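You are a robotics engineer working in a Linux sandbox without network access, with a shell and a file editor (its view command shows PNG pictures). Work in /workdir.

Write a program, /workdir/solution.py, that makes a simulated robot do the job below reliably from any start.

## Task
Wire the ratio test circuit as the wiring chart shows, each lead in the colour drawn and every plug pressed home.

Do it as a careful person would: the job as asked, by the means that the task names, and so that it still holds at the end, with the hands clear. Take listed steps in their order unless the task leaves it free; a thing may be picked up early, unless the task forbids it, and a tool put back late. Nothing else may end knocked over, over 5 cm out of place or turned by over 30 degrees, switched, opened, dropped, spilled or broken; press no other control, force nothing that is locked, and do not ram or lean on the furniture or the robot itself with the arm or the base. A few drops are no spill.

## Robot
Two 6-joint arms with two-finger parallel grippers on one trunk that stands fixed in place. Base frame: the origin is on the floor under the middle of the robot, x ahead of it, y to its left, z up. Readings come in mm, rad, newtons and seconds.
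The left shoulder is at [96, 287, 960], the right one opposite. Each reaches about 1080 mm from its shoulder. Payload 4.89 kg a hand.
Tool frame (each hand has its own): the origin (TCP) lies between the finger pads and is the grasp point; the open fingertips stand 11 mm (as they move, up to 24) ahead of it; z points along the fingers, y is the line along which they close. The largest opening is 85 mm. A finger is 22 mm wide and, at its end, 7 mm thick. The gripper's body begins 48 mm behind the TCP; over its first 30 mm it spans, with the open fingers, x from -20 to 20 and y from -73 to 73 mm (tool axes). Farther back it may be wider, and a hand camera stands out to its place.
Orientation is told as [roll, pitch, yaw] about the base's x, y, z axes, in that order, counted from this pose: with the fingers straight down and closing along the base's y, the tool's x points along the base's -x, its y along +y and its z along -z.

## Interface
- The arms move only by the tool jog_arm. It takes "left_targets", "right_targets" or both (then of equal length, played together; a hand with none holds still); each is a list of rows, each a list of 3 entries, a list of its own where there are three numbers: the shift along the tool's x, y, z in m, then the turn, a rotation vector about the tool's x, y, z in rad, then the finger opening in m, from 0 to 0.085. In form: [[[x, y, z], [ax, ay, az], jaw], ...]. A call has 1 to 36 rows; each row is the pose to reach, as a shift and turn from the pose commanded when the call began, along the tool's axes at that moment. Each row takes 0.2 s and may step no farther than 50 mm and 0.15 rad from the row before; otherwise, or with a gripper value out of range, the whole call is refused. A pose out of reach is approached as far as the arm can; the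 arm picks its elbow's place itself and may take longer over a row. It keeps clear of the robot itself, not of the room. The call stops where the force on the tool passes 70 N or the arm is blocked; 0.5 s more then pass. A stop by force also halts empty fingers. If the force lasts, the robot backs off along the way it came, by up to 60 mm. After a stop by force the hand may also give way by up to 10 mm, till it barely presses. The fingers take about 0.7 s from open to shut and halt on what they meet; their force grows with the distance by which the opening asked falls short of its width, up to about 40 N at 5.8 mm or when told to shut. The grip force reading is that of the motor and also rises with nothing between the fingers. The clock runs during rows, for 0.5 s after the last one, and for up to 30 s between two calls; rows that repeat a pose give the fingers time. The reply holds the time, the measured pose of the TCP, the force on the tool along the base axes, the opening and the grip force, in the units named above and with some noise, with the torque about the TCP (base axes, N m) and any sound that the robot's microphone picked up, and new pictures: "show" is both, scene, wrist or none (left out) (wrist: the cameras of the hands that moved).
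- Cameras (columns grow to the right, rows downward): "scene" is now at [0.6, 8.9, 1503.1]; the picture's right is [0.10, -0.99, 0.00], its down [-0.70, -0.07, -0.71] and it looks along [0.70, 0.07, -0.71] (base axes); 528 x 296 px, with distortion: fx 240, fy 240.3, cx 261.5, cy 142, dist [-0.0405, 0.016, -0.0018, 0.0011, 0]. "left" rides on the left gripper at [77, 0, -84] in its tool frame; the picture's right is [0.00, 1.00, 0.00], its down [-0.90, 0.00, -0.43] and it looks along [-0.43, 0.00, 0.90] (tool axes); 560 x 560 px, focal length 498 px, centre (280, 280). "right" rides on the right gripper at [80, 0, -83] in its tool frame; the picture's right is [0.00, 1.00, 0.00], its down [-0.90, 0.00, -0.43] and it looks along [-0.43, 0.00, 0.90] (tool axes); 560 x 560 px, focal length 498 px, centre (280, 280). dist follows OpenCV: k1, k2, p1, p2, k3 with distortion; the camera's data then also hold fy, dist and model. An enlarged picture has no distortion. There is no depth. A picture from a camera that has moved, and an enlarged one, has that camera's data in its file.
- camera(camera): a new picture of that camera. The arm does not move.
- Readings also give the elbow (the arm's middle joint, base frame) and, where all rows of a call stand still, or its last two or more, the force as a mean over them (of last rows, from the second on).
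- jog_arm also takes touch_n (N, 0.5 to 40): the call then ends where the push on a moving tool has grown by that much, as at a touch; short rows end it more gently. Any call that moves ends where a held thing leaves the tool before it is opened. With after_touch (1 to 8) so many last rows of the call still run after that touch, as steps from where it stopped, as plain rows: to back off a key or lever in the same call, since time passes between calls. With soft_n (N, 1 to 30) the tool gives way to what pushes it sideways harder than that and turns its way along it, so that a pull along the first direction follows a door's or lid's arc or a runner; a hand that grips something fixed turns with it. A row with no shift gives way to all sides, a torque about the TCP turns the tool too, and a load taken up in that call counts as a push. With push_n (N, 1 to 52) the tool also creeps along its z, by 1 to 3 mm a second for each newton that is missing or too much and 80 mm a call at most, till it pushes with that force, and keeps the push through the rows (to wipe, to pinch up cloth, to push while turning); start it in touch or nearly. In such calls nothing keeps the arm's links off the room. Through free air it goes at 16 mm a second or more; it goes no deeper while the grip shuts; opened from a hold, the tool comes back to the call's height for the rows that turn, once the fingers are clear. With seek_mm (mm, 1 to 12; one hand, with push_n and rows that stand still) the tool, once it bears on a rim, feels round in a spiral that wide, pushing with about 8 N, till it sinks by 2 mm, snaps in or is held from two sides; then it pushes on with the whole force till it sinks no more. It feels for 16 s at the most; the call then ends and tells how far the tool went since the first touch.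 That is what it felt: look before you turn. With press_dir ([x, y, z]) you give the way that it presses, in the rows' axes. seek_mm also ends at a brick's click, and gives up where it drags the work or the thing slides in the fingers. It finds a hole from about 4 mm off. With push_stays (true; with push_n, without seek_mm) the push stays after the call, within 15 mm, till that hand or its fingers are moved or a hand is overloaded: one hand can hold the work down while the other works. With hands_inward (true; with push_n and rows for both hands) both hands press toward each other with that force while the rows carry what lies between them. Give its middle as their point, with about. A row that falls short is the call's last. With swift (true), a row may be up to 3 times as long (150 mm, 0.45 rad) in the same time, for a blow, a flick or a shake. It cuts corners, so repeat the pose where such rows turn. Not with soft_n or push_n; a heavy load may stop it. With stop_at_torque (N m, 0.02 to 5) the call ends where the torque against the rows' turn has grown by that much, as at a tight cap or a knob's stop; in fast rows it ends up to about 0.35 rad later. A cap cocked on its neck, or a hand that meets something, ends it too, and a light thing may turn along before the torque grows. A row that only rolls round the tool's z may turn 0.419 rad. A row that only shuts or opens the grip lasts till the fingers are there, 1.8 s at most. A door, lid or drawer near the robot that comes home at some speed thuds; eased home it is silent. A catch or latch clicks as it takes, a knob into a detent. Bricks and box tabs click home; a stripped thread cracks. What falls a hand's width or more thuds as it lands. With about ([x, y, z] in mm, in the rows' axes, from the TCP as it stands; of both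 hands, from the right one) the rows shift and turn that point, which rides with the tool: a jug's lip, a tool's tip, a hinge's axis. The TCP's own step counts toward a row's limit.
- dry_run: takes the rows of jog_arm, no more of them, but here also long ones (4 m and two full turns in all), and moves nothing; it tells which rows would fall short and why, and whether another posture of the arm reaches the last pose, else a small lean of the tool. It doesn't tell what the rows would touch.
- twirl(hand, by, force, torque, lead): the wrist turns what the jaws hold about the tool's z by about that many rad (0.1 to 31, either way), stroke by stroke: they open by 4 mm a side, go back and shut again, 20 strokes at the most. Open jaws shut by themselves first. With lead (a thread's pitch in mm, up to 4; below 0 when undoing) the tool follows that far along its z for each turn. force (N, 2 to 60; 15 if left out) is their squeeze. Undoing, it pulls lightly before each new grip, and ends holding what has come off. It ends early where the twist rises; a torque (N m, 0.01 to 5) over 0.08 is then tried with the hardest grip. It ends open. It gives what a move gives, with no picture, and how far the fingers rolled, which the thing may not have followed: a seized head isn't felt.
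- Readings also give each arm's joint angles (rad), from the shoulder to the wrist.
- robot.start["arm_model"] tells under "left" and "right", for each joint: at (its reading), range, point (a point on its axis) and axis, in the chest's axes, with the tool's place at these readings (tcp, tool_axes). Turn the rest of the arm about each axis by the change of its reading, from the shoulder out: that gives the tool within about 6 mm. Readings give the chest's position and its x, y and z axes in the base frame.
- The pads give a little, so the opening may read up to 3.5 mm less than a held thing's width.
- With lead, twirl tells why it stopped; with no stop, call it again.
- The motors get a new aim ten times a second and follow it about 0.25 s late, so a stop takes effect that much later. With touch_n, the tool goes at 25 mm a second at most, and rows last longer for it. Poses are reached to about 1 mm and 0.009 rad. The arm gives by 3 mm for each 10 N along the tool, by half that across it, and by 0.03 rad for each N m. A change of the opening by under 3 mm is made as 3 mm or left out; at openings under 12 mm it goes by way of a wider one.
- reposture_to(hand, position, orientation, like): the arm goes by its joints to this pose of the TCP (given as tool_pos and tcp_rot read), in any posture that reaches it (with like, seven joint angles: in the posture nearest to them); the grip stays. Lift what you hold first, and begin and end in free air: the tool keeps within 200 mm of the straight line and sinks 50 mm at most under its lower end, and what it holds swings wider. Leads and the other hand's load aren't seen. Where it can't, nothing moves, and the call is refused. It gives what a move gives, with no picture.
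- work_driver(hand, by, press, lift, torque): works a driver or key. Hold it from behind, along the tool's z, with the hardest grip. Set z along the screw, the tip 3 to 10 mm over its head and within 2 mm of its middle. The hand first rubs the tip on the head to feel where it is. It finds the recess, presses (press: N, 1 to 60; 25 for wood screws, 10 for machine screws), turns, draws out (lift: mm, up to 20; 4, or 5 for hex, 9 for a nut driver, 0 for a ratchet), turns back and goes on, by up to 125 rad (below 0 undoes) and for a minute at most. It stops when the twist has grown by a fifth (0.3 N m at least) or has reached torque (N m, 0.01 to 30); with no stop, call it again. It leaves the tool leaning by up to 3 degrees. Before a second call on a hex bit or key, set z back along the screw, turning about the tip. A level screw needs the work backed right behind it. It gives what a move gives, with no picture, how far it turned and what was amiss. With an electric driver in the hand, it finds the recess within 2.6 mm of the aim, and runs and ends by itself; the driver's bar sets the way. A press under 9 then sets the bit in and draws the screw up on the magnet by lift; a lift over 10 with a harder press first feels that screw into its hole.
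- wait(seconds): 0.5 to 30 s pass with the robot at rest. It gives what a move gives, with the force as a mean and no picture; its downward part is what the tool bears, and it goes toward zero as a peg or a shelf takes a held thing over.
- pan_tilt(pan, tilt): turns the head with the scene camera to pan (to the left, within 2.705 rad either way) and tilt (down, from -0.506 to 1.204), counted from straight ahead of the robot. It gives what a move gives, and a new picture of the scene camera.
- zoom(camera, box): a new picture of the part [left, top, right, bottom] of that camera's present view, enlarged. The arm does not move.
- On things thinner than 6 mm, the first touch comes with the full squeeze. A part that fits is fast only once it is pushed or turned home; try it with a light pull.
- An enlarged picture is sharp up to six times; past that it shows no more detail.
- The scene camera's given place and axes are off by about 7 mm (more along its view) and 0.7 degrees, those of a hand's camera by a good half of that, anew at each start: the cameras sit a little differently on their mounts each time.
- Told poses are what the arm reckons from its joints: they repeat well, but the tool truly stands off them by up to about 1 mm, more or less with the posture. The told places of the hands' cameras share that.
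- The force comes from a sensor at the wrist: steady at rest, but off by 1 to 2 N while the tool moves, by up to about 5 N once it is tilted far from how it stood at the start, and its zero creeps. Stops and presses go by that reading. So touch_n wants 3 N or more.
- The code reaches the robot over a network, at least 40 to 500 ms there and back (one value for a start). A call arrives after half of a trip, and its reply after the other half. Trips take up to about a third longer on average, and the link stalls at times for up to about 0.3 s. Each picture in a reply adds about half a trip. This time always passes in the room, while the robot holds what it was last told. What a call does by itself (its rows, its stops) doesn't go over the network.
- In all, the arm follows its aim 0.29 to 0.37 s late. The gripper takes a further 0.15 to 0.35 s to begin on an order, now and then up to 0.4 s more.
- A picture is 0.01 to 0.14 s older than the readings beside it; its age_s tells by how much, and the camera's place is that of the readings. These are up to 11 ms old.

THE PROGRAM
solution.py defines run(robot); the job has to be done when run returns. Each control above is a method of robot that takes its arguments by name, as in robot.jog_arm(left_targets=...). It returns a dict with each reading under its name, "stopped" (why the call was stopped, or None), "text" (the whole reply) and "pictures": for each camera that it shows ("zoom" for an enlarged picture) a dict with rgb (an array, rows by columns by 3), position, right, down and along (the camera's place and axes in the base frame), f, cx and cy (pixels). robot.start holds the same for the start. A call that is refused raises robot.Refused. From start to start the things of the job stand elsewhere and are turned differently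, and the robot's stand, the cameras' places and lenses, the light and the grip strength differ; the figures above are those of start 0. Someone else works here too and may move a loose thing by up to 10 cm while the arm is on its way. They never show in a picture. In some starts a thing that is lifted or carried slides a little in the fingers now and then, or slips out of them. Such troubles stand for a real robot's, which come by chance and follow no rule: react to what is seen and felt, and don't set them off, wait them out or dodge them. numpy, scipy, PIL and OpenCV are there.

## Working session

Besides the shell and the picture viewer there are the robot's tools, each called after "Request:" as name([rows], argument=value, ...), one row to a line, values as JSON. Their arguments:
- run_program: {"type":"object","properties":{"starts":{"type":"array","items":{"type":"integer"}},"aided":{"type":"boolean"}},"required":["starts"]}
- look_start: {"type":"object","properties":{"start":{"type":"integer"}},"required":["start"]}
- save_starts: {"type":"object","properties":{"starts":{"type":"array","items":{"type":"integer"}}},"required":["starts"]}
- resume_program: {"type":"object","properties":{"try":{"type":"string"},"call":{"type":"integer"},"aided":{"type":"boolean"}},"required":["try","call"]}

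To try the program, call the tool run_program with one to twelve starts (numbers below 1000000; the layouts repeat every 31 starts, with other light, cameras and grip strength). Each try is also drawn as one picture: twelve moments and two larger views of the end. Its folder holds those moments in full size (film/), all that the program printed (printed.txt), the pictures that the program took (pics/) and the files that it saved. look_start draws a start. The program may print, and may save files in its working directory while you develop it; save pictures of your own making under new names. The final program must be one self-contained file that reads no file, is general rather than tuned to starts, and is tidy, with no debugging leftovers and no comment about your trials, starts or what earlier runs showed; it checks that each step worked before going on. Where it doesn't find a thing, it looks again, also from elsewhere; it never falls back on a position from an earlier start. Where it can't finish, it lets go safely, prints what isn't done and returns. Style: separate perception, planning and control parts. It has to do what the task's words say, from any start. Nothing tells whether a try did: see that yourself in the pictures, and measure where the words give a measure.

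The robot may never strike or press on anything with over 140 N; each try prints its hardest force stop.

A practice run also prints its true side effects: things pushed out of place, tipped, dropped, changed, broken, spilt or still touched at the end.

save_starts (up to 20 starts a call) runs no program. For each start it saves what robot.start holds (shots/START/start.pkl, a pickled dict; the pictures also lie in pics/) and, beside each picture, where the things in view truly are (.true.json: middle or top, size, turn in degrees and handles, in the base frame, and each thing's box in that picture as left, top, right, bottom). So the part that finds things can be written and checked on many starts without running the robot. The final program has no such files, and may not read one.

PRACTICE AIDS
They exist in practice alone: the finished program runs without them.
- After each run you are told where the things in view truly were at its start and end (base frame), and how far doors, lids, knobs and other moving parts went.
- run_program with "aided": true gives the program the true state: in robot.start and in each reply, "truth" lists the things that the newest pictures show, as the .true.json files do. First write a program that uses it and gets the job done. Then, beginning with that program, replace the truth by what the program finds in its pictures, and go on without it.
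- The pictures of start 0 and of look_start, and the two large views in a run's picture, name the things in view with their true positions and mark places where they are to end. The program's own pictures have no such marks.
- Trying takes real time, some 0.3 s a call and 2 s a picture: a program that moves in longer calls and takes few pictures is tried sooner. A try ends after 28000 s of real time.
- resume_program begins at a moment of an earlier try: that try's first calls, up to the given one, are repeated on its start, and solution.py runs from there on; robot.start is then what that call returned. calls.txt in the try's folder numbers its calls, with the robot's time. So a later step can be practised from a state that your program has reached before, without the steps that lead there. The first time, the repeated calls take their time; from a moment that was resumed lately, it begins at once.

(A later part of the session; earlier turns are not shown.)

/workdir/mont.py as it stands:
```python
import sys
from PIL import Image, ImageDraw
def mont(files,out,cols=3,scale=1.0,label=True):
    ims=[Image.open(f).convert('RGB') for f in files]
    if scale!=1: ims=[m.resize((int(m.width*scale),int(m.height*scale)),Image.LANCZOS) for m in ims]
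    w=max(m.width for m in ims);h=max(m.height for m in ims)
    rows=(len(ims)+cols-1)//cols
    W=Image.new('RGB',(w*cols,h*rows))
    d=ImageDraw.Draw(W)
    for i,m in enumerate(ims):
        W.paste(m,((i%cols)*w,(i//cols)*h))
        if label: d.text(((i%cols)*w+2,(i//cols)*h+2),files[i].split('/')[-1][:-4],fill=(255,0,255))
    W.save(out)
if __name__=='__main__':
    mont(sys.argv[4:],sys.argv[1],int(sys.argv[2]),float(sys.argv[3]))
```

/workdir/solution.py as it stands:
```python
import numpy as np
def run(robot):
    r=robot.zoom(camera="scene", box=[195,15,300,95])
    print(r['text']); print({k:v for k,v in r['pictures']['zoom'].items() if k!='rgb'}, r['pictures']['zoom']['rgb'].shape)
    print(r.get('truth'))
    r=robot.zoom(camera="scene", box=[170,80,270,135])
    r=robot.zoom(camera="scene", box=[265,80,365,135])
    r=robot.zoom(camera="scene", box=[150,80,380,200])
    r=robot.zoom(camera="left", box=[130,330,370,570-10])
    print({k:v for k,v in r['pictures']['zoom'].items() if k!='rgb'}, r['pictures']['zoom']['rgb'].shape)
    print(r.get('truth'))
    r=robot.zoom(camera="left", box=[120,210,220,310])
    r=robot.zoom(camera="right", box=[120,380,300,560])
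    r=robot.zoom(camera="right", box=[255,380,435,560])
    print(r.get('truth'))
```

View /workdir/tmp/a.png

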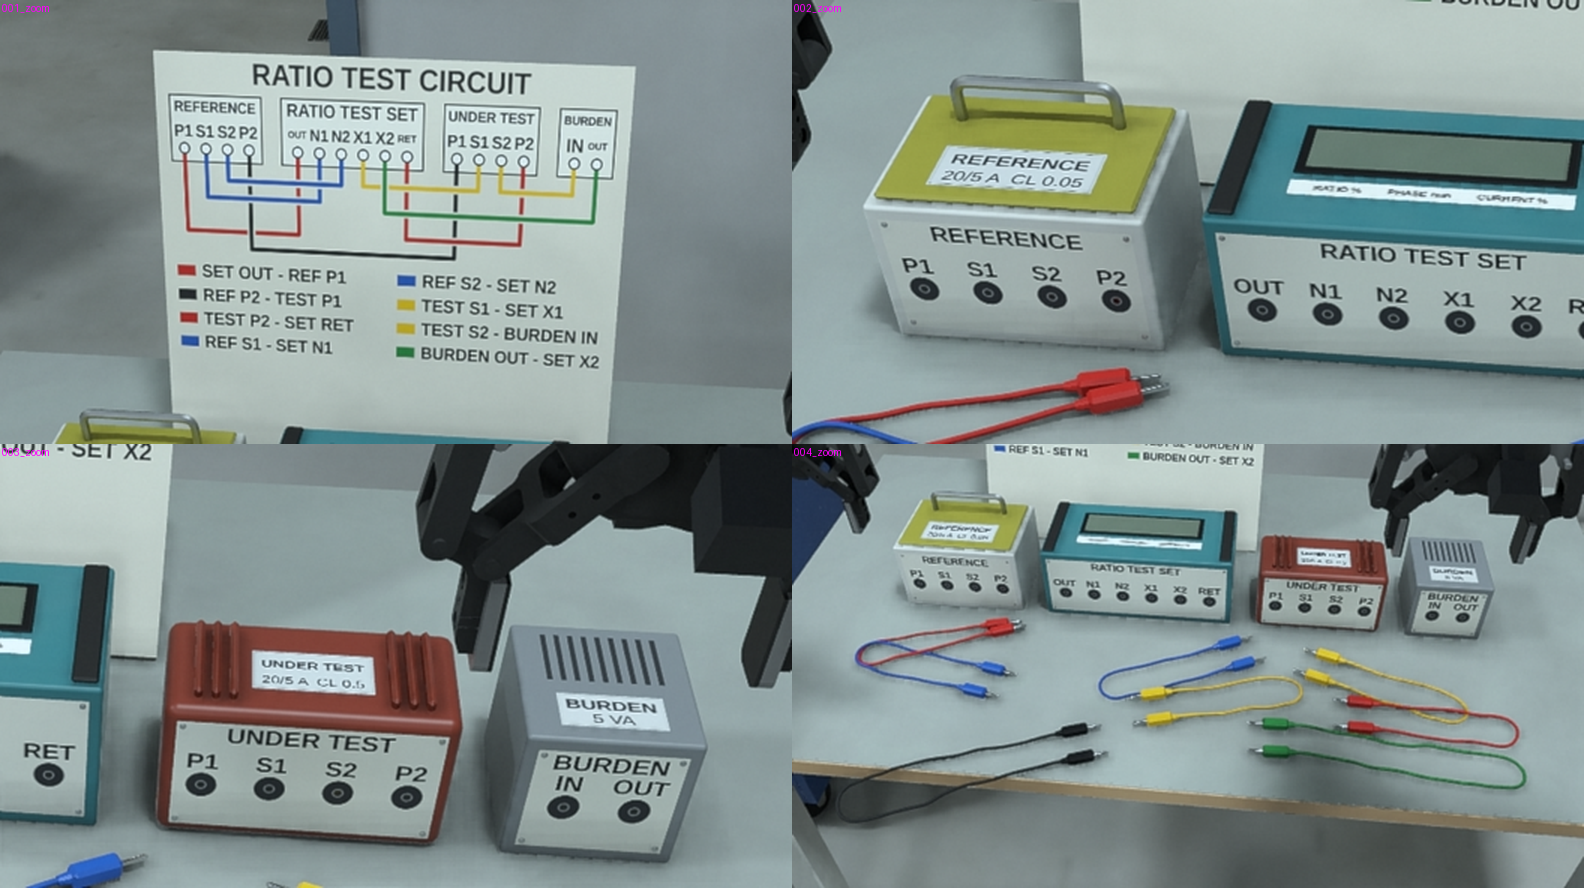

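View /workdir/tmp/b.png

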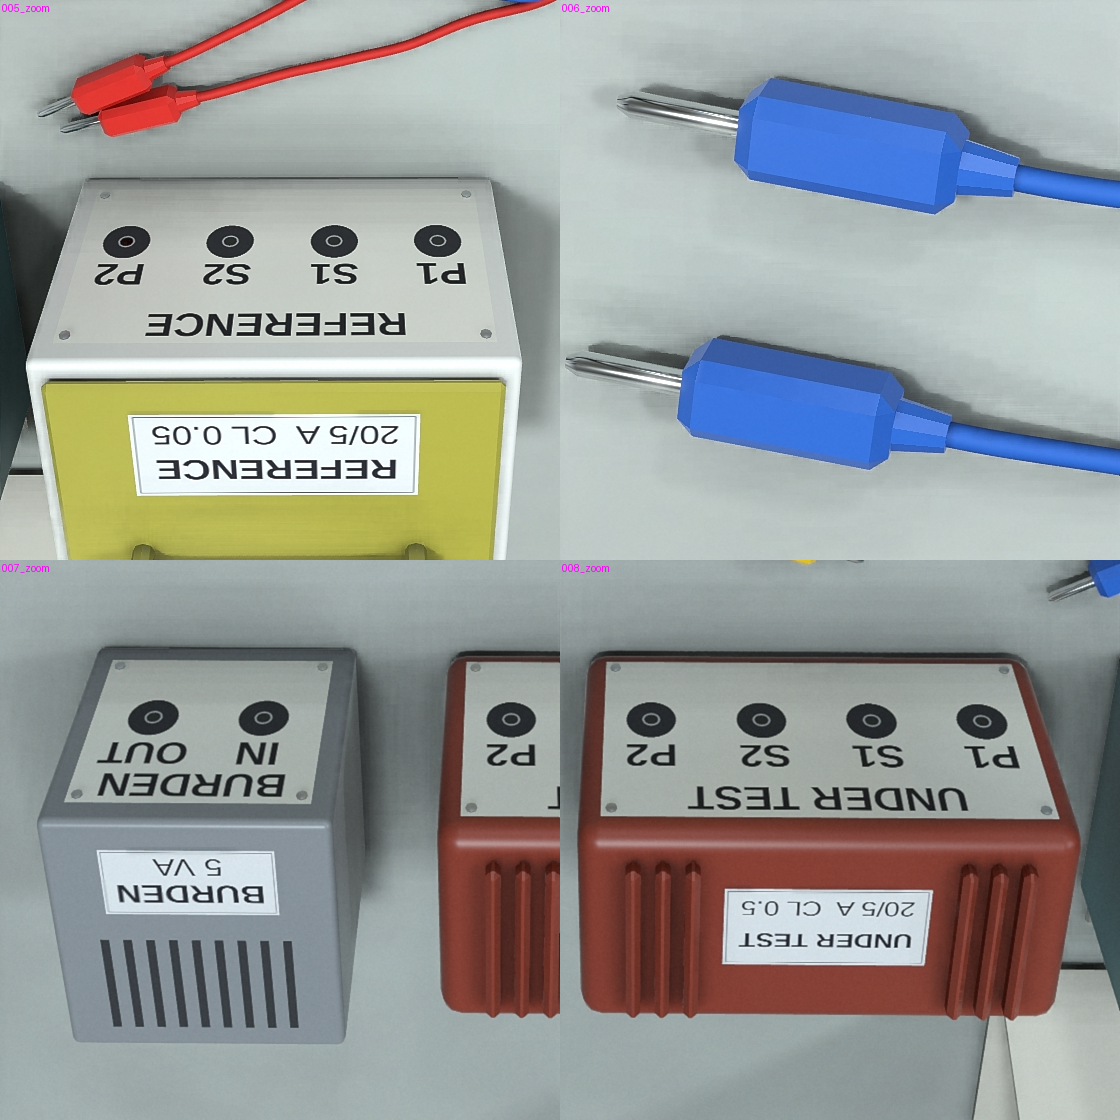

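View /workdir/runs/003_start0/film.png

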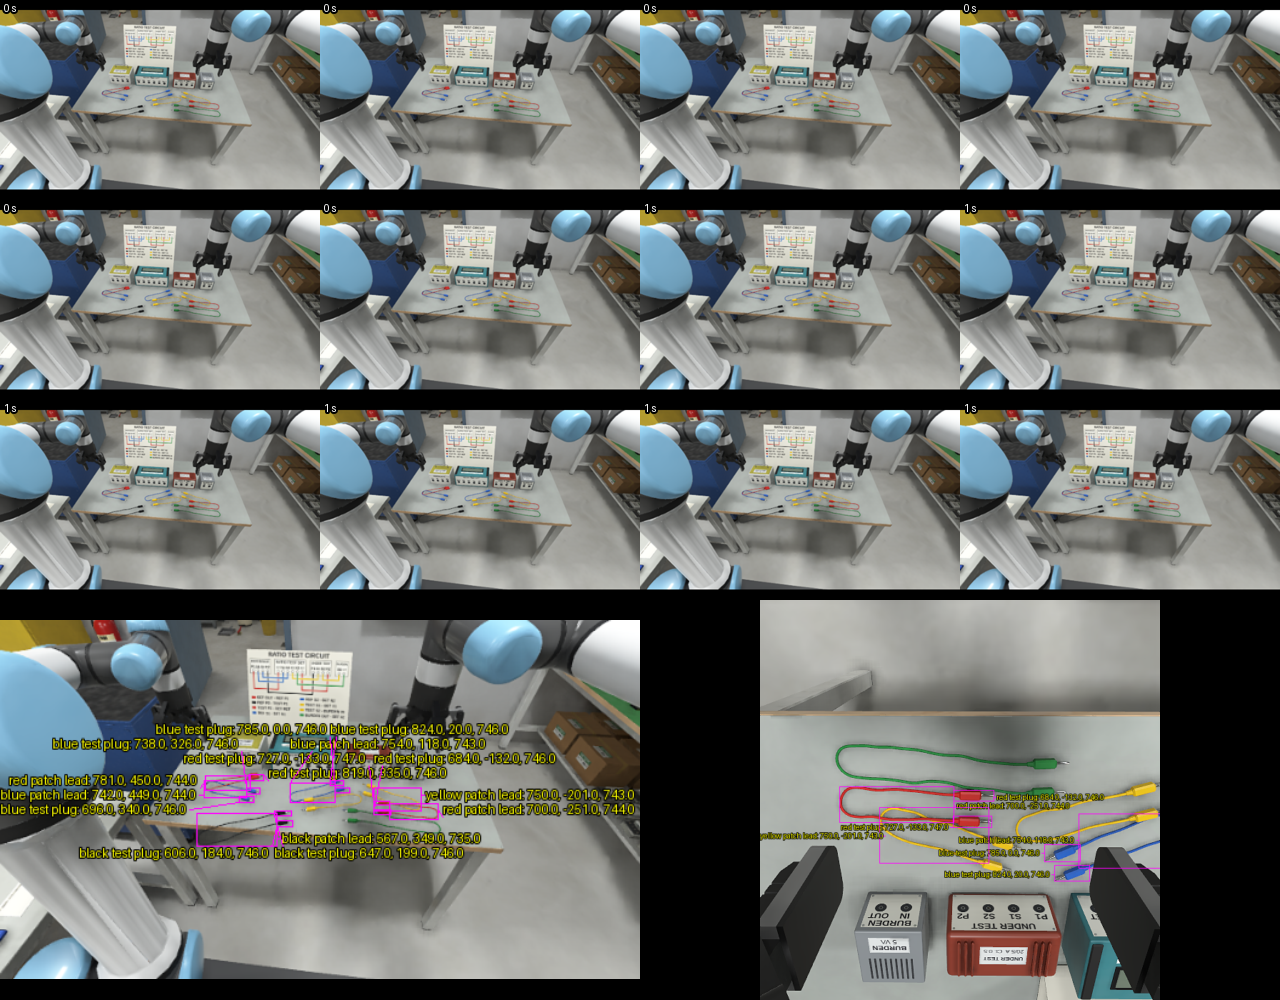

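```bash
cd /workdir; python3 -c "
import pickle,json,numpy as np
np.set_printoptions(precision=3,suppress=True,linewidth=200)
for i in range(12):
    d=pickle.load(open(f'shots/{i}/start.pkl','rb'))
    print(i,d['left_tool_pos'],d['right_tool_pos'],d['head pan, tilt'],d['chest position'])
    for k,v in d['pictures'].items():
        p=v['position']-(d[k+'_tool_pos'] if k!='scene' else 0)
        print('   ',k,p,v['along'],v['f'],v['cx'],v['cy'],v.get('fy'),v.get('dist'),v['rgb'].shape)
    t=json.load(open(f'shots/{i}/pics/000_scene.true.json'))['things']
    print('   ',[(x['name'][:3],[int(c) for c in x['centre']],int(x['yaw']),x['tilt']) for x in t if 'plug' in x['name']])
"; python3 mont.py tmp/a.png 4 0.7 shots/{1,2,3,4,5,6}/pics/000_{left,right}.png
```

```text
0 [631.7, 435.3, 1050.3] [540.2, -150.6, 1126.6] [0.103, 0.787] [0.0, 0.1, 959.9]
    scene [   0.6    8.9 1503.1] [ 0.703  0.072 -0.708] 240.0 261.5 142.0 240.3 [-0.041  0.016 -0.002  0.001  0.   ] (296, 528, 3)
    right [-80.8   0.3  84.5] [ 0.431 -0.001 -0.903] 498.5 280.0 280.0 None None (560, 560, 3)
    left [-77.5   0.   83.9] [ 0.43  -0.001 -0.903] 498.5 280.0 280.0 None None (560, 560, 3)
    [('red', [830, 344, 746], -165, 90), ('red', [819, 335, 746], -155, 90), ('bla', [647, 199, 746], -159, 90), ('bla', [606, 184, 746], -159, 90), ('red', [684, -132, 746], -1, 90), ('red', [727, -133, 747], -3, 89), ('blu', [824, 20, 746], -153, 90), ('blu', [785, 0, 746], -153, 90), ('blu', [738, 326, 746], 168, 90), ('blu', [696, 340, 746], 168, 90)]
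1 [526.3, 193.4, 1049.9] [530.1, -181.7, 1068.4] [0.086, 0.791] [0.1, 0.2, 960.1]
    scene [   0.5    7.5 1502.9] [ 0.701  0.061 -0.711] 257.8 261.5 142.0 258.0 [-0.041  0.016 -0.002  0.001  0.   ] (296, 528, 3)
    right [-78.    0.   85.8] [ 0.429 -0.    -0.903] 498.5 280.0 280.0 None None (560, 560, 3)
    left [-77.7   0.1  83.6] [ 0.43  -0.001 -0.903] 498.5 280.0 280.0 None None (560, 560, 3)
    [('red', [815, 257, 746], -179, 90), ('red', [782, 269, 747], -168, 88), ('bla', [659, 65, 746], -161, 90), ('bla', [617, 51, 746], -161, 90), ('red', [703, -158, 746], 12, 90), ('red', [747, -151, 746], 10, 90), ('blu', [842, -64, 746], -176, 90), ('blu', [798, -66, 746], -176, 90), ('blu', [733, 239, 746], 165, 90), ('blu', [702, 247, 746], 167, 90)]
2 [533.2, 173.0, 1046.0] [619.3, -366.5, 1028.6] [-0.126, 0.754] [-0.2, -0.2, 960.0]
    scene [   2.   -11.1 1506.1] [ 0.724 -0.091 -0.684] 223.5 261.5 142.0 223.7 [-0.041  0.016 -0.002  0.001  0.   ] (296, 528, 3)
    right [-78.4   0.2  86.1] [ 0.433 -0.003 -0.901] 498.5 280.0 280.0 None None (560, 560, 3)
    left [-77.5   0.   84. ] [ 0.432 -0.001 -0.902] 498.5 280.0 280.0 None None (560, 560, 3)
    [('red', [837, 146, 746], 177, 90), ('red', [793, 148, 746], 177, 90), ('bla', [655, 6, 746], 175, 90), ('bla', [612, 7, 746], 175, 90), ('red', [704, -308, 746], 7, 90), ('red', [748, -301, 746], 8, 90), ('blu', [832, -89, 746], -174, 90), ('blu', [788, -94, 746], -174, 90), ('blu', [758, 133, 746], -171, 90), ('blu', [720, 135, 746], -173, 90)]
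3 [512.8, 227.8, 1078.1] [524.1, -199.7, 1125.9] [0.105, 0.813] [0.1, -0.1, 959.9]
    scene [  -0.9    8.9 1500.8] [ 0.683  0.072 -0.727] 246.2 261.5 142.0 246.5 [-0.041  0.016 -0.002  0.001  0.   ] (296, 528, 3)
    right [-78.6   0.1  85.6] [ 0.432  0.001 -0.902] 498.5 280.0 280.0 None None (560, 560, 3)
    left [-77.    0.5  82.5] [ 0.433 -0.004 -0.901] 498.5 280.0 280.0 None None (560, 560, 3)
    [('red', [824, 224, 746], 162, 90), ('red', [782, 237, 746], 162, 90), ('bla', [645, 78, 747], -146, 90), ('bla', [607, 57, 747], -155, 89), ('red', [687, -158, 747], -14, 89), ('red', [728, -173, 746], -15, 90), ('blu', [828, 0, 746], -164, 90), ('blu', [785, -12, 746], -165, 90), ('blu', [687, 202, 746], -178, 90), ('blu', [643, 201, 746], -178, 90)]
4 [605.9, 323.6, 1096.5] [548.6, -115.9, 1100.8] [-0.016, 0.784] [0.2, -0.0, 959.9]
    scene [   1.1   -1.3 1503.4] [ 0.708 -0.01  -0.707] 228.5 261.5 142.0 228.8 [-0.041  0.016 -0.002  0.001  0.   ] (296, 528, 3)
    right [-78.6  -0.2  85.9] [ 0.432  0.001 -0.902] 498.5 280.0 280.0 None None (560, 560, 3)
    left [-77.5   0.1  84.3] [ 0.431 -0.001 -0.902] 498.5 280.0 280.0 None None (560, 560, 3)
    [('red', [824, 297, 746], 169, 90), ('red', [780, 306, 746], 169, 90), ('bla', [651, 159, 746], 170, 90), ('bla', [608, 171, 746], 165, 90), ('red', [693, -80, 746], 18, 90), ('red', [735, -66, 746], 19, 90), ('blu', [809, 75, 746], 172, 90), ('blu', [765, 81, 746], 172, 90), ('blu', [741, 253, 746], 177, 90), ('blu', [706, 251, 746], -178, 90)]
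5 [528.6, 438.3, 1094.4] [543.8, -136.6, 1110.0] [0.127, 0.738] [-0.1, 0.2, 959.9]
    scene [   2.7   11.4 1507.4] [ 0.734  0.094 -0.673] 201.7 261.5 142.0 201.9 [-0.041  0.016 -0.002  0.001  0.   ] (296, 528, 3)
    right [-78.3   0.2  85.8] [ 0.431  0.    -0.902] 498.5 280.0 280.0 None None (560, 560, 3)
    left [-77.9   0.1  83.8] [ 0.431  0.001 -0.902] 498.5 280.0 280.0 None None (560, 560, 3)
    [('red', [826, 326, 746], 176, 90), ('red', [782, 329, 746], 176, 90), ('bla', [647, 139, 746], -180, 90), ('bla', [603, 138, 746], -180, 90), ('red', [694, -67, 746], 0, 90), ('red', [738, -67, 746], 0, 90), ('blu', [816, 120, 746], -173, 90), ('blu', [772, 115, 746], -173, 90), ('blu', [738, 353, 746], 171, 90), ('blu', [694, 359, 746], 171, 90)]
6 [598.2, 322.5, 1129.3] [543.9, -135.2, 1077.0] [-0.054, 0.777] [0.2, -0.2, 959.9]
    scene [   1.4   -4.8 1504. ] [ 0.712 -0.039 -0.701] 195.4 261.5 142.0 195.7 [-0.041  0.016 -0.002  0.001  0.   ] (296, 528, 3)
    right [-78.2   0.1  85.9] [ 0.43  -0.001 -0.903] 498.5 280.0 280.0 None None (560, 560, 3)
    left [-77.5   0.1  83.9] [ 0.43  -0.001 -0.903] 498.5 280.0 280.0 None None (560, 560, 3)
    [('red', [823, 218, 746], 175, 90), ('red', [779, 222, 746], 175, 90), ('bla', [663, 45, 746], -176, 90), ('bla', [619, 42, 746], -176, 90), ('red', [643, -129, 746], 2, 90), ('red', [687, -127, 746], 2, 90), ('blu', [818, 57, 746], -144, 90), ('blu', [783, 31, 746], -144, 90), ('blu', [726, 248, 746], -175, 90), ('blu', [682, 244, 746], -175, 90)]
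7 [701.1, 352.0, 1031.3] [533.2, -173.1, 1086.6] [0.049, 0.773] [-0.0, 0.2, 960.0]
    scene [   1.6    4.3 1504.4] [ 0.715  0.035 -0.698] 255.9 261.5 142.0 256.2 [-0.041  0.016 -0.002  0.001  0.   ] (296, 528, 3)
    right [-78.4  -0.2  86.1] [ 0.429  0.001 -0.903] 498.5 280.0 280.0 None None (560, 560, 3)
    left [-77.2   0.5  83.4] [ 0.431 -0.001 -0.902] 498.5 280.0 280.0 None None (560, 560, 3)
    [('red', [828, 260, 746], 178, 90), ('red', [784, 261, 746], 178, 90), ('bla', [662, 54, 746], -163, 90), ('bla', [620, 41, 746], -163, 90), ('red', [697, -208, 746], 23, 90), ('red', [738, -191, 746], 23, 90), ('blu', [828, -6, 746], -173, 90), ('blu', [784, -11, 746], -173, 90), ('blu', [732, 254, 746], -157, 90), ('blu', [691, 237, 746], -157, 90)]
8 [608.9, 416.8, 1105.7] [554.8, -81.0, 1080.8] [0.262, 0.834] [0.2, -0.1, 960.0]
    scene [  -4.4   21.8 1499. ] [ 0.648  0.173 -0.741] 199.1 261.5 142.0 199.3 [-0.041  0.016 -0.002  0.001  0.   ] (296, 528, 3)
    right [-78.6  -0.1  85.9] [ 0.431  0.001 -0.902] 498.5 280.0 280.0 None None (560, 560, 3)
    left [-78.4   0.1  83.8] [ 0.431  0.001 -0.902] 498.5 280.0 280.0 None None (560, 560, 3)
    [('red', [844, 382, 746], -150, 90), ('red', [806, 360, 746], -150, 90), ('bla', [653, 238, 746], 162, 90), ('bla', [611, 252, 746], 162, 90), ('red', [702, -63, 746], 4, 90), ('red', [746, -60, 746], 4, 90), ('blu', [813, 92, 746], 164, 90), ('blu', [771, 104, 746], 164, 90), ('blu', [747, 378, 746], -159, 90), ('blu', [706, 362, 746], -159, 90)]
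9 [618.1, 269.3, 1062.4] [583.5, -248.8, 1131.0] [0.042, 0.754] [-0.2, 0.1, 960.3]
    scene [   2.6    3.7 1506.1] [ 0.728  0.03  -0.685] 236.1 261.5 142.0 236.4 [-0.041  0.016 -0.002  0.001  0.   ] (296, 528, 3)
    right [-78.5  -0.1  85.7] [ 0.433  0.002 -0.901] 498.5 280.0 280.0 None None (560, 560, 3)
    left [-77.5   0.2  83.8] [ 0.431  0.002 -0.902] 498.5 280.0 280.0 None None (560, 560, 3)
    [('red', [838, 193, 746], -173, 90), ('red', [795, 188, 746], -174, 90), ('bla', [641, 172, 746], -175, 90), ('bla', [597, 169, 746], -175, 90), ('red', [702, -184, 746], -25, 90), ('red', [741, -203, 746], -25, 90), ('blu', [809, -59, 746], 174, 90), ('blu', [766, -54, 746], 174, 90), ('blu', [753, 300, 747], 152, 90), ('blu', [711, 319, 746], 152, 90)]
10 [487.9, 277.3, 1126.5] [548.9, -114.6, 1046.5] [0.213, 0.768] [0.2, 0.1, 960.2]
    scene [  -0.    18.6 1504.7] [ 0.703  0.151 -0.695] 202.2 261.5 142.0 202.4 [-0.041  0.016 -0.002  0.001  0.   ] (296, 528, 3)
    right [-78.5   0.1  85.9] [ 0.431  0.001 -0.903] 498.5 280.0 280.0 None None (560, 560, 3)
    left [-77.6  -0.2  84. ] [ 0.43   0.002 -0.903] 498.5 280.0 280.0 None None (560, 560, 3)
    [('red', [821, 345, 746], 174, 90), ('red', [777, 349, 746], 174, 90), ('bla', [654, 152, 746], -176, 90), ('bla', [610, 149, 746], -176, 90), ('red', [755, -138, 746], 2, 90), ('red', [799, -137, 746], 2, 90), ('blu', [822, 27, 746], 160, 90), ('blu', [780, 42, 746], 160, 90), ('blu', [741, 368, 746], -179, 90), ('blu', [697, 367, 746], -179, 90)]
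11 [628.7, 263.9, 1100.9] [540.0, -149.0, 1122.8] [0.084, 0.799] [-0.0, -0.0, 959.9]
    scene [   0.1    7.3 1502. ] [ 0.695  0.058 -0.717] 220.8 261.5 142.0 221.0 [-0.041  0.016 -0.002  0.001  0.   ] (296, 528, 3)
    right [-78.3  -0.1  85.9] [ 0.431  0.001 -0.902] 498.5 280.0 280.0 None None (560, 560, 3)
    left [-77.5   0.4  84.1] [ 0.43  -0.    -0.903] 498.5 280.0 280.0 None None (560, 560, 3)
    [('red', [834, 287, 747], -146, 89), ('red', [798, 261, 747], -145, 89), ('bla', [667, 36, 746], 170, 90), ('bla', [623, 44, 746], 170, 90), ('red', [691, -167, 746], 11, 90), ('red', [734, -159, 746], 11, 90), ('blu', [826, -73, 746], 173, 90), ('blu', [782, -68, 746], 173, 90), ('blu', [751, 212, 746], 115, 90), ('blu', [681, 248, 746], -109, 90)]
```

View /workdir/tmp/a.png

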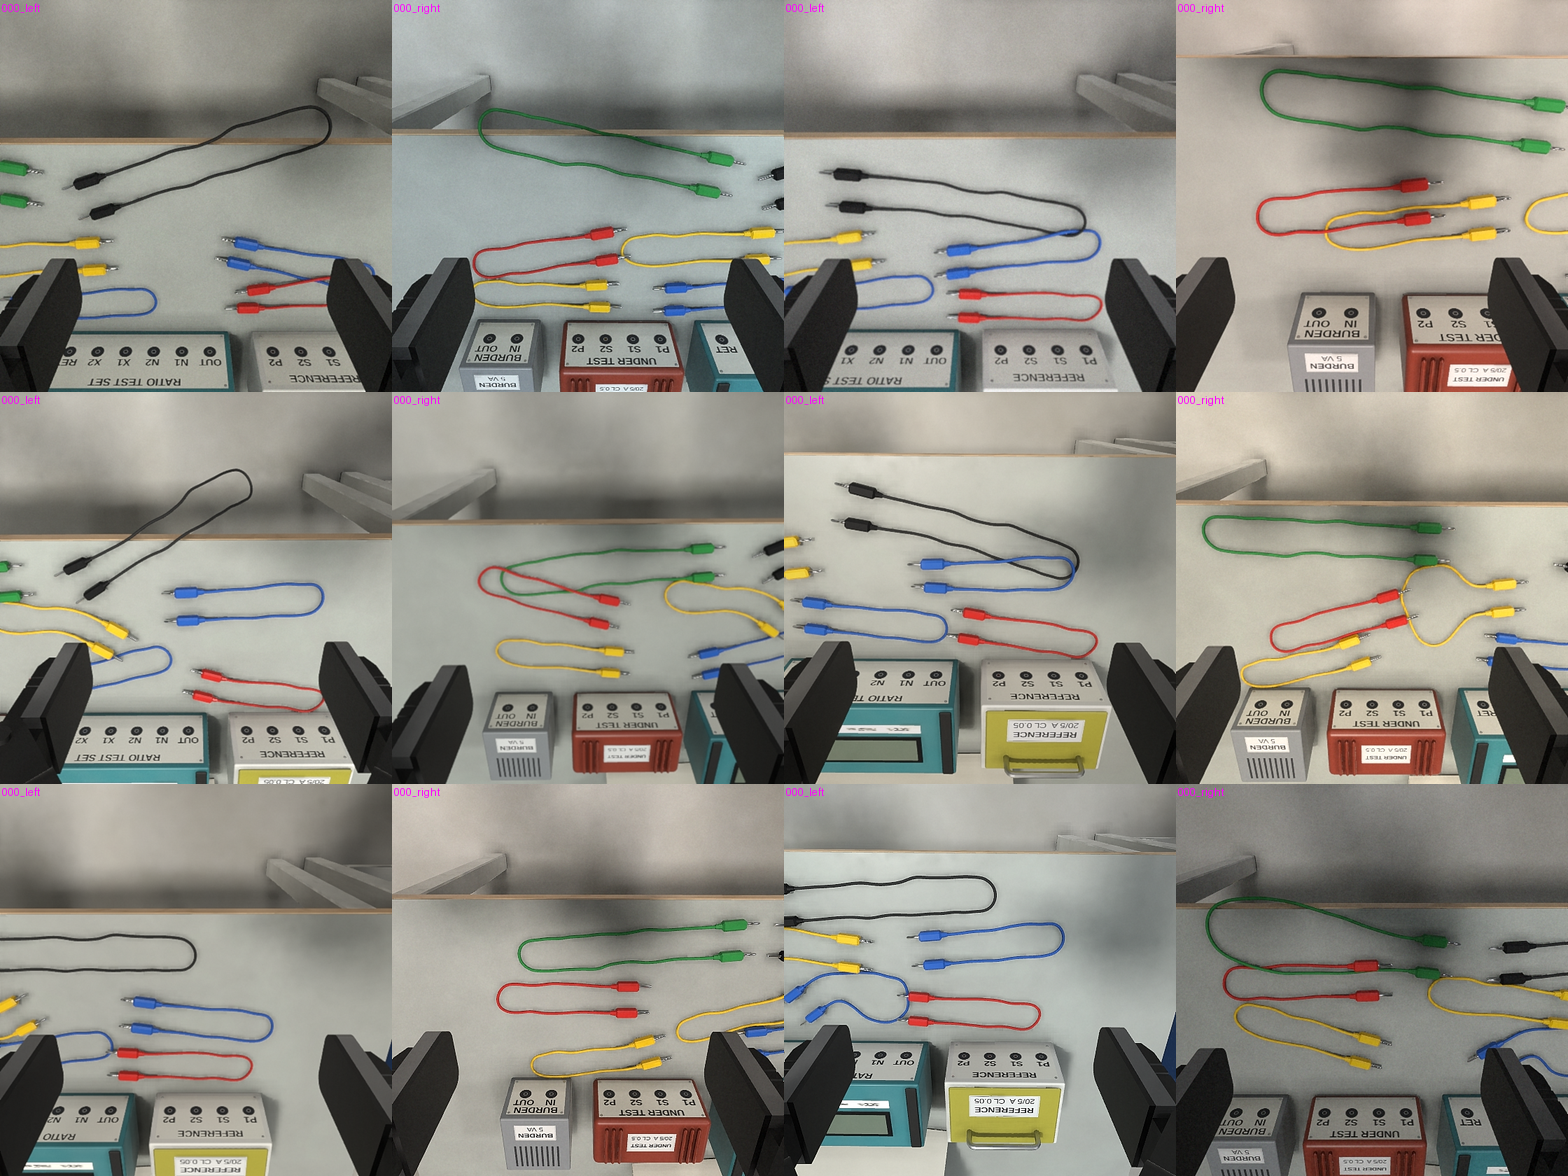

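```bash
cd /workdir; mkdir -p exp; cat > exp/lib.py <<'EOF'
import numpy as np, pickle, math
from scipy.spatial.transform import Rotation as Rot
np.set_printoptions(precision=2,suppress=True,linewidth=200)
R0=np.diag([-1.,1,-1])
def toolR(rpy): return Rot.from_euler('xyz',rpy).as_matrix()@R0
def handR(yaw,tilt,roll=0):
    return Rot.from_euler('z',yaw,degrees=True).as_matrix()@Rot.from_euler('x',roll,degrees=True).as_matrix()@Rot.from_euler('y',-tilt,degrees=True).as_matrix()@R0
class Bot:
    def __init__(s,robot):
        s.r=robot; s.last=dict(robot.start); s.jaw={h:min(.085,robot.start[h+'_opening']/1000) for h in('left','right')}; s.log=[]
    def pose(s,h): return np.array(s.last[h+'_tool_pos'],float),toolR(s.last[h+'_tcp_rot'])
    def upd(s,r):
        s.last.update({k:v for k,v in r.items()}); return r
    def rows(s,h,way,jaw,step=45,ang=.13):
        p0,Ra=s.pose(h); rows=[]; p,R=p0,Ra
        for q,Q in way:
            q=np.array(q,float); rv=Rot.from_matrix(R.T@Q).as_rotvec()
            n=max(1,math.ceil(np.linalg.norm(q-p)/step),math.ceil(np.linalg.norm(rv)/ang))
            for i in range(1,n+1):
                rows.append([(Ra.T@(p+(q-p)*i/n-p0)/1000).tolist(),Rot.from_matrix(Ra.T@R@Rot.from_rotvec(rv*i/n).as_matrix()).as_rotvec().tolist(),jaw])
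            p,R=q,Q
        return rows
    def move(s,h,p,R=None,jaw=None,step=45,hold=0,**kw):
        if R is None: R=s.pose(h)[1]
        if jaw is not None: s.jaw[h]=jaw/1000
        rows=s.rows(h,[(p,R)],s.jaw[h],step); rows+= [rows[-1]]*hold
        r=s.upd(s.r.jog_arm(**{h+'_targets':rows},**kw))
        q,Q=s.pose(h)
        print(h,'t',r['t'],'err',q-p,np.degrees(Rot.from_matrix(Q@R.T).as_rotvec()),'F',r[h+'_contact_force'],'T',r[h+'_ft_torque'],'open',r[h+'_opening'],r[h+'_finger_force'],r['stopped'])
        return r
    def shot(s,cam,box=None,tag=''):
        r=s.r.camera(camera=cam) if box is None else s.r.zoom(camera=cam,box=box)
        pic=r['pictures'][cam if box is None else 'zoom']
        s.log.append(dict(cam=cam,tag=tag,pic=pic,pose=s.pose(cam) if cam!='scene' else None,truth=r.get('truth')))
        return pic
    def save(s,n='log.pkl'): pickle.dump(s.log,open(n,'wb'))
EOF
cat > exp/e1.py <<'EOF'
def run(robot):
    b=Bot(robot)
    r=b.move('left',[750,300,900],handR(0,25)); print(r['text']); print(r.keys())
    b.shot('left')
    b.move('left',[760,230,860],handR(25,25)); b.shot('left')
    b.move('left',[760,330,860],handR(-25,25)); b.shot('left')
    b.move('left',[760,280,830],handR(0,35)); b.shot('left')
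    b.move('left',[760,280,900],handR(0,0),jaw=25,hold=3); b.shot('left')
    b.move('right',[700,-100,950],handR(0,0))
    b.move('right',[760,-100,950],handR(90,60)); b.shot('right')
    b.shot('right',[180,130,380,330])
    b.move('left',[760,280,900],handR(90,0),jaw=25,hold=3); b.shot('right')
    b.shot('right',[180,130,380,330])
    b.save()
EOF
cat exp/lib.py exp/e1.py > solution.py
```

```text
(no output)
```

Request:
run_program(starts=[0])

```text
start 0: the program ran to its end; ended at 21 s after 17 calls; force stops 0; side effects: none; picture: runs/004_start0/film.png
truly, at the start (base frame, mm): red patch lead middle [781.0, 450.0, 744.0]; red test plug middle [830.0, 344.0, 746.0], turned -165.0 degrees; red test plug middle [819.0, 335.0, 746.0], turned -155.0 degrees; black patch lead middle [567.0, 349.0, 735.0]; black test plug middle [647.0, 199.0, 746.0], turned -159.0 degrees; black test plug middle [606.0, 184.0, 746.0], turned -159.0 degrees; red patch lead middle [700.0, -251.0, 744.0]; red test plug middle [684.0, -132.0, 746.0], turned -1.0 degrees; red test plug middle [727.0, -133.0, 747.0], turned -3.0 degrees; blue patch lead middle [754.0, 118.0, 743.0]; blue test plug middle [824.0, 20.0, 746.0], turned -153.0 degrees; blue test plug middle [785.0, 0.0, 746.0], turned -153.0 degrees; blue patch lead middle [742.0, 449.0, 744.0]; blue test plug middle [738.0, 326.0, 746.0], turned 168.0 degrees; blue test plug middle [696.0, 340.0, 746.0], turned 168.0 degrees; yellow patch lead middle [750.0, -201.0, 743.0]
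truly, at the end (base frame, mm): red patch lead middle [781.0, 450.0, 744.0]; red test plug middle [830.0, 344.0, 746.0], turned -165.0 degrees; red test plug middle [819.0, 335.0, 746.0], turned -155.0 degrees; black patch lead middle [567.0, 349.0, 735.0]; black test plug middle [647.0, 199.0, 746.0], turned -159.0 degrees; black test plug middle [606.0, 184.0, 746.0], turned -159.0 degrees; red patch lead middle [700.0, -251.0, 744.0]; red test plug middle [684.0, -132.0, 746.0], turned -1.0 degrees; red test plug middle [727.0, -133.0, 747.0], turned -3.0 degrees; blue patch lead middle [754.0, 118.0, 743.0]; blue test plug middle [824.0, 20.0, 746.0], turned -153.0 degrees; blue test plug middle [785.0, 0.0, 746.0], turned -153.0 degrees; blue patch lead middle [742.0, 449.0, 744.0]; blue test plug middle [738.0, 326.0, 746.0], turned 168.0 degrees; blue test plug middle [696.0, 340.0, 746.0], turned 168.0 degrees; yellow patch lead middle [750.0, -201.0, 743.0]
left t 2.0 err [-0.2 -0.4  0.4] [0.16 0.02 0.13] F [-0.5, -0.3, 0.3] T [0.04, -0.08, 0.0] open 85.2 0.0 None
t: 2.0
left_tool_pos: [749.8, 299.6, 900.4]
left_tcp_rot: [0.003, -0.436, 0.001]
left_contact_force: [-0.5, -0.3, 0.3]
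left_ft_torque: [0.04, -0.08, 0.0]
left_opening: 85.2
left_finger_force: 0.0
left_joint angles: [-0.021, 0.487, 0.0, 1.801, 2.726, 1.567, -0.017]
left_elbow: [259.2, 417.1, 1335.0]
right_tool_pos: [540.2, -150.6, 1126.6]
right_tcp_rot: [0.0, 0.0, 0.0]
right_contact_force: [-0.3, -0.5, 0.1]
right_ft_torque: [0.05, -0.06, -0.01]
right_opening: 85.2
right_finger_force: 0.2
right_joint angles: [0.265, 0.099, 0.0, 1.508, 1.607, 1.571, 0.265]
right_elbow: [99.2, -402.2, 1383.0]
left joints allow a turn about the tool's z of: [2.967, -2.967]
chest position: [0.1, 0.1, 959.9]
chest axes: [[1.0, -0.0001, 0.0], [0.0001, 1.0, 0.0], [0.0, 0.0, 1.0]]
head pan, tilt: [0.101, 0.787]
dict_keys(['stopped', 'text', 't', 'left_tool_pos', 'left_tcp_rot', 'left_contact_force', 'left_ft_torque', 'left_opening', 'left_finger_force', 'left_joint angles', 'left_elbow', 'right_tool_pos', 'right_tcp_rot', 'right_contact_force', 'right_ft_torque', 'right_opening', 'right_finger_force', 'right_joint angles', 'right_elbow', "left joints allow a turn about the tool's z of", 'chest position', 'chest axes', 'head pan, tilt', 'pictures'])
left t 3.7 err [ 0.2  0.  -0.3] [-0.01 -0.23 -0.24] F [-0.4, -0.8, 0.3] T [0.1, -0.04, 0.02] open 85.2 0.1 None
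left t 6.2 err [-0.6  0.   0. ] [-0.04 -0.09  0.02] F [-0.5, -1.1, 0.2] T [0.18, -0.09, 0.06] open 85.2 0.1 None
left t 7.9 err [ 0.1 -0.2 -0.3] [-0.24  0.11  0.24] F [0.0, -1.6, 0.5] T [0.22, 0.02, 0.12] open 85.2 0.0 None
left t 10.4 err [ 0.4 -0.1  0.2] [ 0.11  0.23 -0.11] F [-0.1, 0.0, -0.4] T [-0.01, -0.02, -0.05] open 25.2 0.1 None
right t 12.6 err [0.1 0.3 0.5] [-0.11  0.11  0.  ] F [0.4, -0.7, 0.1] T [0.09, 0.04, -0.03] open 85.2 0.0 None
right t 16.4 err [ 0.3 -0.6 -0.4] [ 0.22 -0.14 -0.12] F [-0.7, -0.6, 0.4] T [0.0, -0.03, -0.06] open 85.2 0.1 None
left t 20.7 err [0.5 0.3 0.4] [-0.23  0.11  0.01] F [-0.3, -0.3, 0.5] T [0.02, -0.03, 0.0] open 25.2 0.1 None
```

```bash
cd /workdir; ls runs/004*/ runs/004*/pics; cat runs/004*/printed.txt; python3 mont.py tmp/a.png 3 1 $(ls runs/004*/pics/*.png | tail -n +4)
```

```text
runs/004_start0/:
calls.txt
film
film.png
log.pkl
pics
printed.txt
solution.py

runs/004_start0/pics:
000_left.json
000_left.png
000_right.json
000_right.png
000_scene.json
000_scene.png
002_left.json
002_left.png
004_left.json
004_left.png
007_left.json
007_left.png
009_left.json
009_left.png
011_left.json
011_left.png
015_right.json
015_right.png
016_zoom.json
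016_zoom.png
019_right.json
019_right.png
020_zoom.json
020_zoom.png
left t 2.0 err [-0.2 -0.4  0.4] [0.16 0.02 0.13] F [-0.5, -0.3, 0.3] T [0.04, -0.08, 0.0] open 85.2 0.0 None
t: 2.0
left_tool_pos: [749.8, 299.6, 900.4]
left_tcp_rot: [0.003, -0.436, 0.001]
left_contact_force: [-0.5, -0.3, 0.3]
left_ft_torque: [0.04, -0.08, 0.0]
left_opening: 85.2
left_finger_force: 0.0
left_joint angles: [-0.021, 0.487, 0.0, 1.801, 2.726, 1.567, -0.017]
left_elbow: [259.2, 417.1, 1335.0]
right_tool_pos: [540.2, -150.6, 1126.6]
right_tcp_rot: [0.0, 0.0, 0.0]
right_contact_force: [-0.3, -0.5, 0.1]
right_ft_torque: [0.05, -0.06, -0.01]
right_opening: 85.2
right_finger_force: 0.2
right_joint angles: [0.265, 0.099, 0.0, 1.508, 1.607, 1.571, 0.265]
right_elbow: [99.2, -402.2, 1383.0]
left joints allow a turn about the tool's z of: [2.967, -2.967]
chest position: [0.1, 0.1, 959.9]
chest axes: [[1.0, -0.0001, 0.0], [0.0001, 1.0, 0.0], [0.0, 0.0, 1.0]]
head pan, tilt: [0.101, 0.787]
dict_keys(['stopped', 'text', 't', 'left_tool_pos', 'left_tcp_rot', 'left_contact_force', 'left_ft_torque', 'left_opening', 'left_finger_force', 'left_joint angles', 'left_elbow', 'right_tool_pos', 'right_tcp_rot', 'right_contact_force', 'right_ft_torque', 'right_opening', 'right_finger_force', 'right_joint angles', 'right_elbow', "left joints allow a turn about the tool's z of", 'chest position', 'chest axes', 'head pan, tilt', 'pictures'])
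left t 3.7 err [ 0.2  0.  -0.3] [-0.01 -0.23 -0.24] F [-0.4, -0.8, 0.3] T [0.1, -0.04, 0.02] open 85.2 0.1 None
left t 6.2 err [-0.6  0.   0. ] [-0.04 -0.09  0.02] F [-0.5, -1.1, 0.2] T [0.18, -0.09, 0.06] open 85.2 0.1 None
left t 7.9 err [ 0.1 -0.2 -0.3] [-0.24  0.11  0.24] F [0.0, -1.6, 0.5] T [0.22, 0.02, 0.12] open 85.2 0.0 None
left t 10.4 err [ 0.4 -0.1  0.2] [ 0.11  0.23 -0.11] F [-0.1, 0.0, -0.4] T [-0.01, -0.02, -0.05] open 25.2 0.1 None
right t 12.6 err [0.1 0.3 0.5] [-0.11  0.11  0.  ] F [0.4, -0.7, 0.1] T [0.09, 0.04, -0.03] open 85.2 0.0 None
right t 16.4 err [ 0.3 -0.6 -0.4] [ 0.22 -0.14 -0.12] F [-0.7, -0.6, 0.4] T [0.0, -0.03, -0.06] open 85.2 0.1 None
left t 20.7 err [0.5 0.3 0.4] [-0.23  0.11  0.01] F [-0.3, -0.3, 0.5] T [0.02, -0.03, 0.0] open 25.2 0.1 None
```

View /workdir/tmp/a.png

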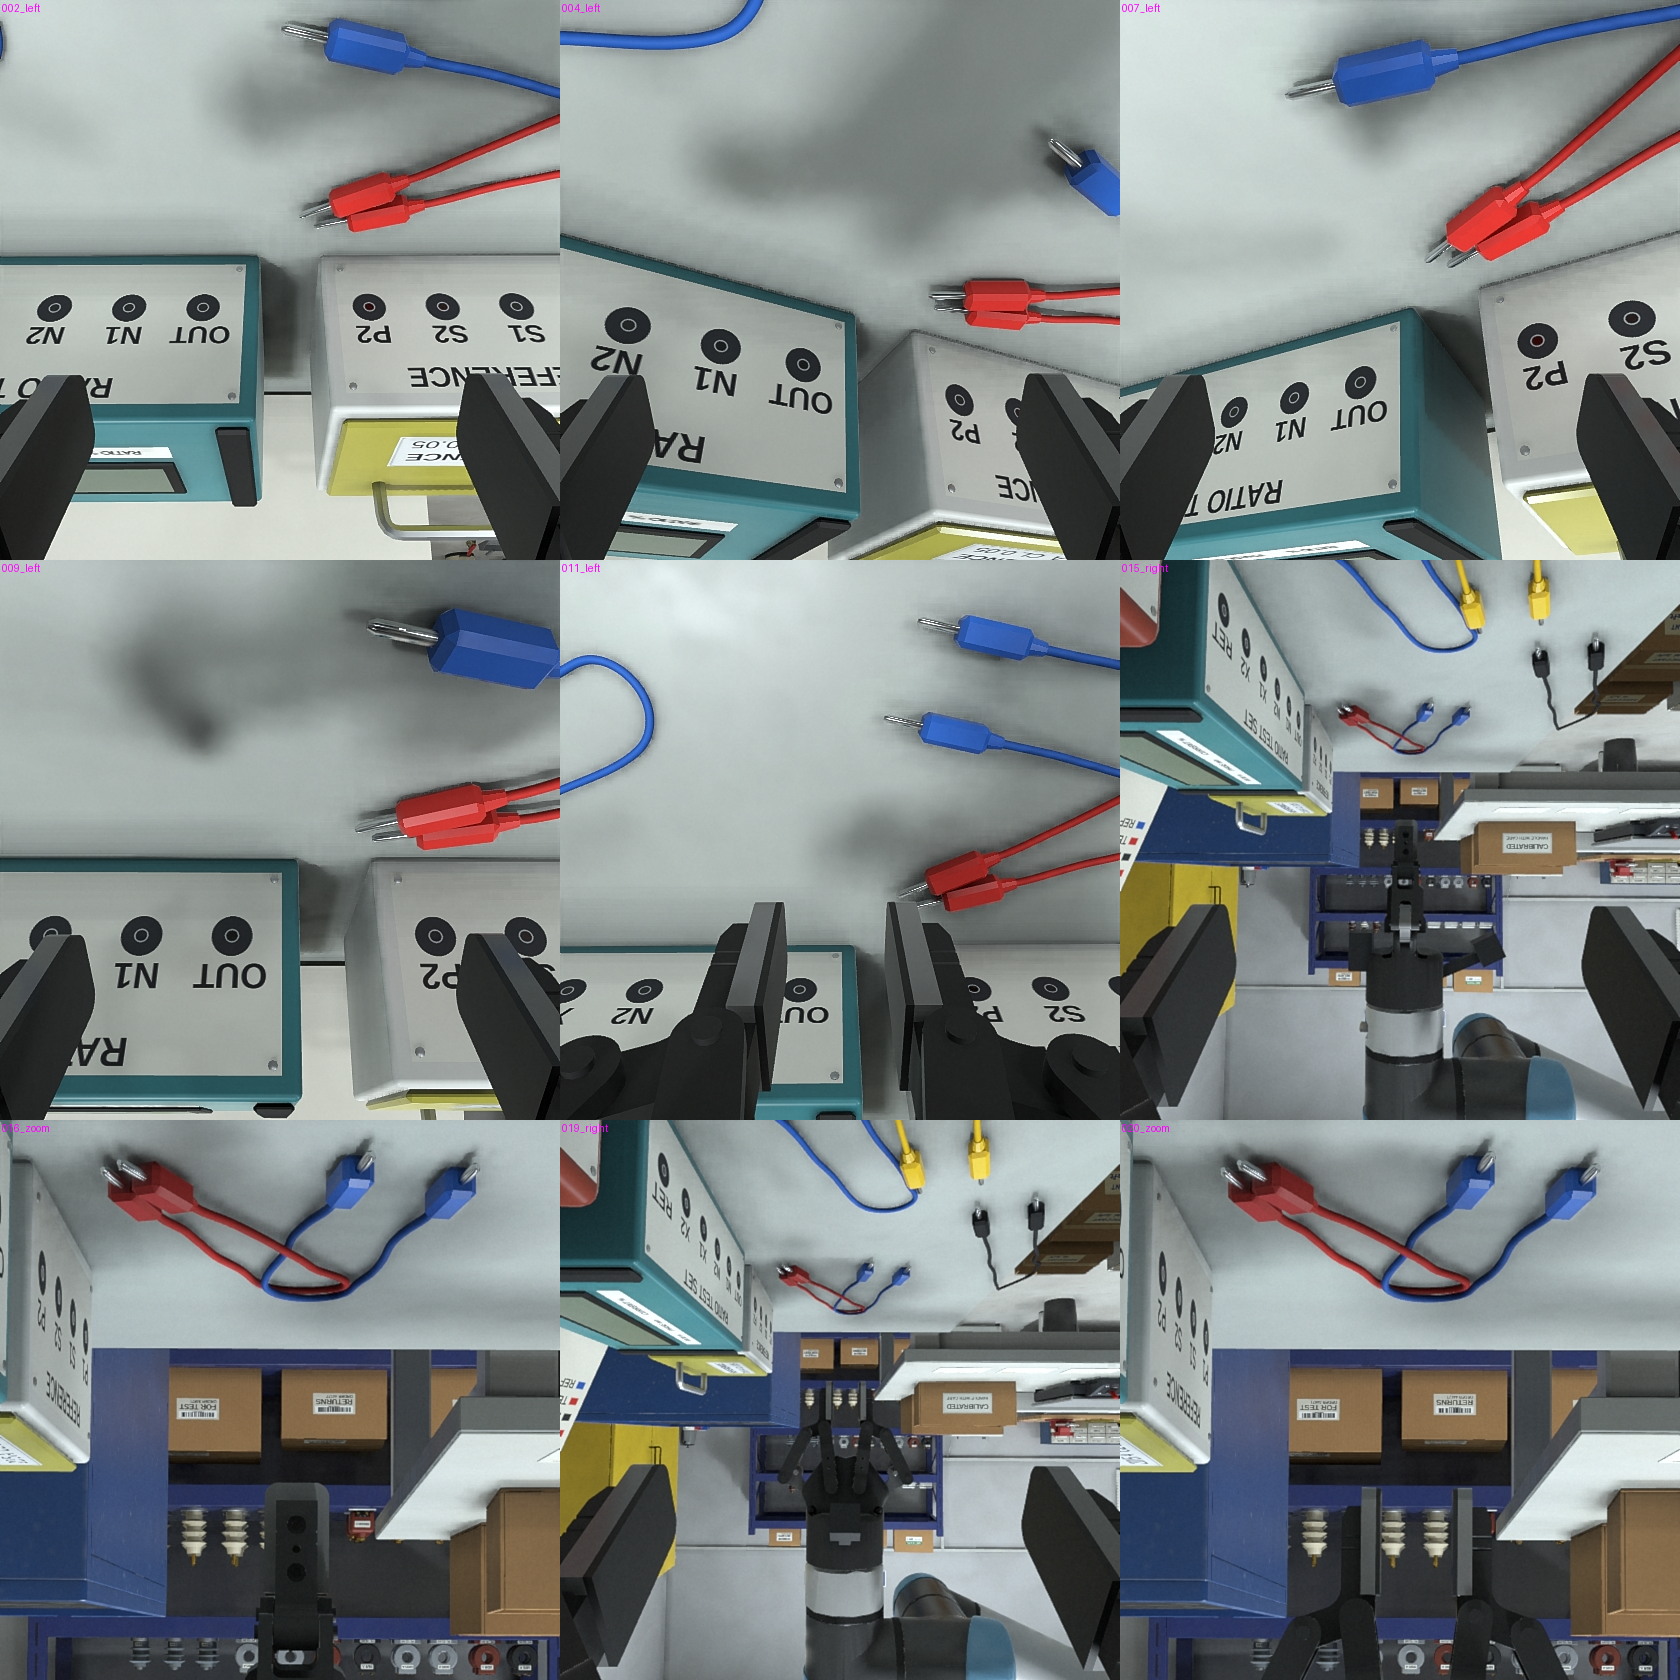

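```bash
cd /workdir; cat > exp/m1.py <<'EOF'
import sys; sys.path.insert(0,'exp')
from lib import *
import cv2
from scipy.optimize import least_squares
L=pickle.load(open('runs/004_start0/log.pkl','rb'))
def discs(rgb):
    g=cv2.cvtColor(rgb,cv2.COLOR_RGB2GRAY).astype(np.float32)
    bg=cv2.morphologyEx(g,cv2.MORPH_CLOSE,np.ones((61,61)))
    m=(g<0.62*bg).astype(np.uint8)
    out=[]
    for c in cv2.findContours(m,cv2.RETR_LIST,cv2.CHAIN_APPROX_NONE)[0]:
        if len(c)<40: continue
        (x,y),(a,b),t=cv2.fitEllipse(c); A=cv2.contourArea(c)
        if abs(A/(np.pi*a*b/4)-1)<.02 and a/b>.5 and a>16: out.append((x,y,a,b))
    return out
def ray(p,u,v): 
    d=p['along']+p['right']*(u-p['cx'])/p['f']+p['down']*(v-p['cy'])/p['f']; return d/np.linalg.norm(d)
for e in L[:5]:
    p=e['pic']; 
    pos,R=e['pose']; print(R.T@(p['position']-pos),R.T@p['along'],R.T@p['right'])
    for d in sorted(discs(p['rgb'])):
        r=ray(p,d[0],d[1]); print('  ',np.array(d),p['position']+r*(785-p['position'][2])/r[2])
EOF
python3 exp/m1.py
```

```text
[ 77.92  -0.24 -83.52] [-0.43 -0.    0.9 ] [0. 1. 0.]Traceback (most recent call last):
  File "/workdir/exp/m1.py", line 21, in <module>
    for d in sorted(discs(p['rgb'])):
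                    ~~~~~^^^^^^^^^^
  File "/workdir/exp/m1.py", line 14, in discs
    if abs(A/(np.pi*a*b/4)-1)<.02 and a/b>.5 and a>16: out.append((x,y,a,b))
           ~^^~~~~~~~~~~~~
ZeroDivisionError: float division by zero
```

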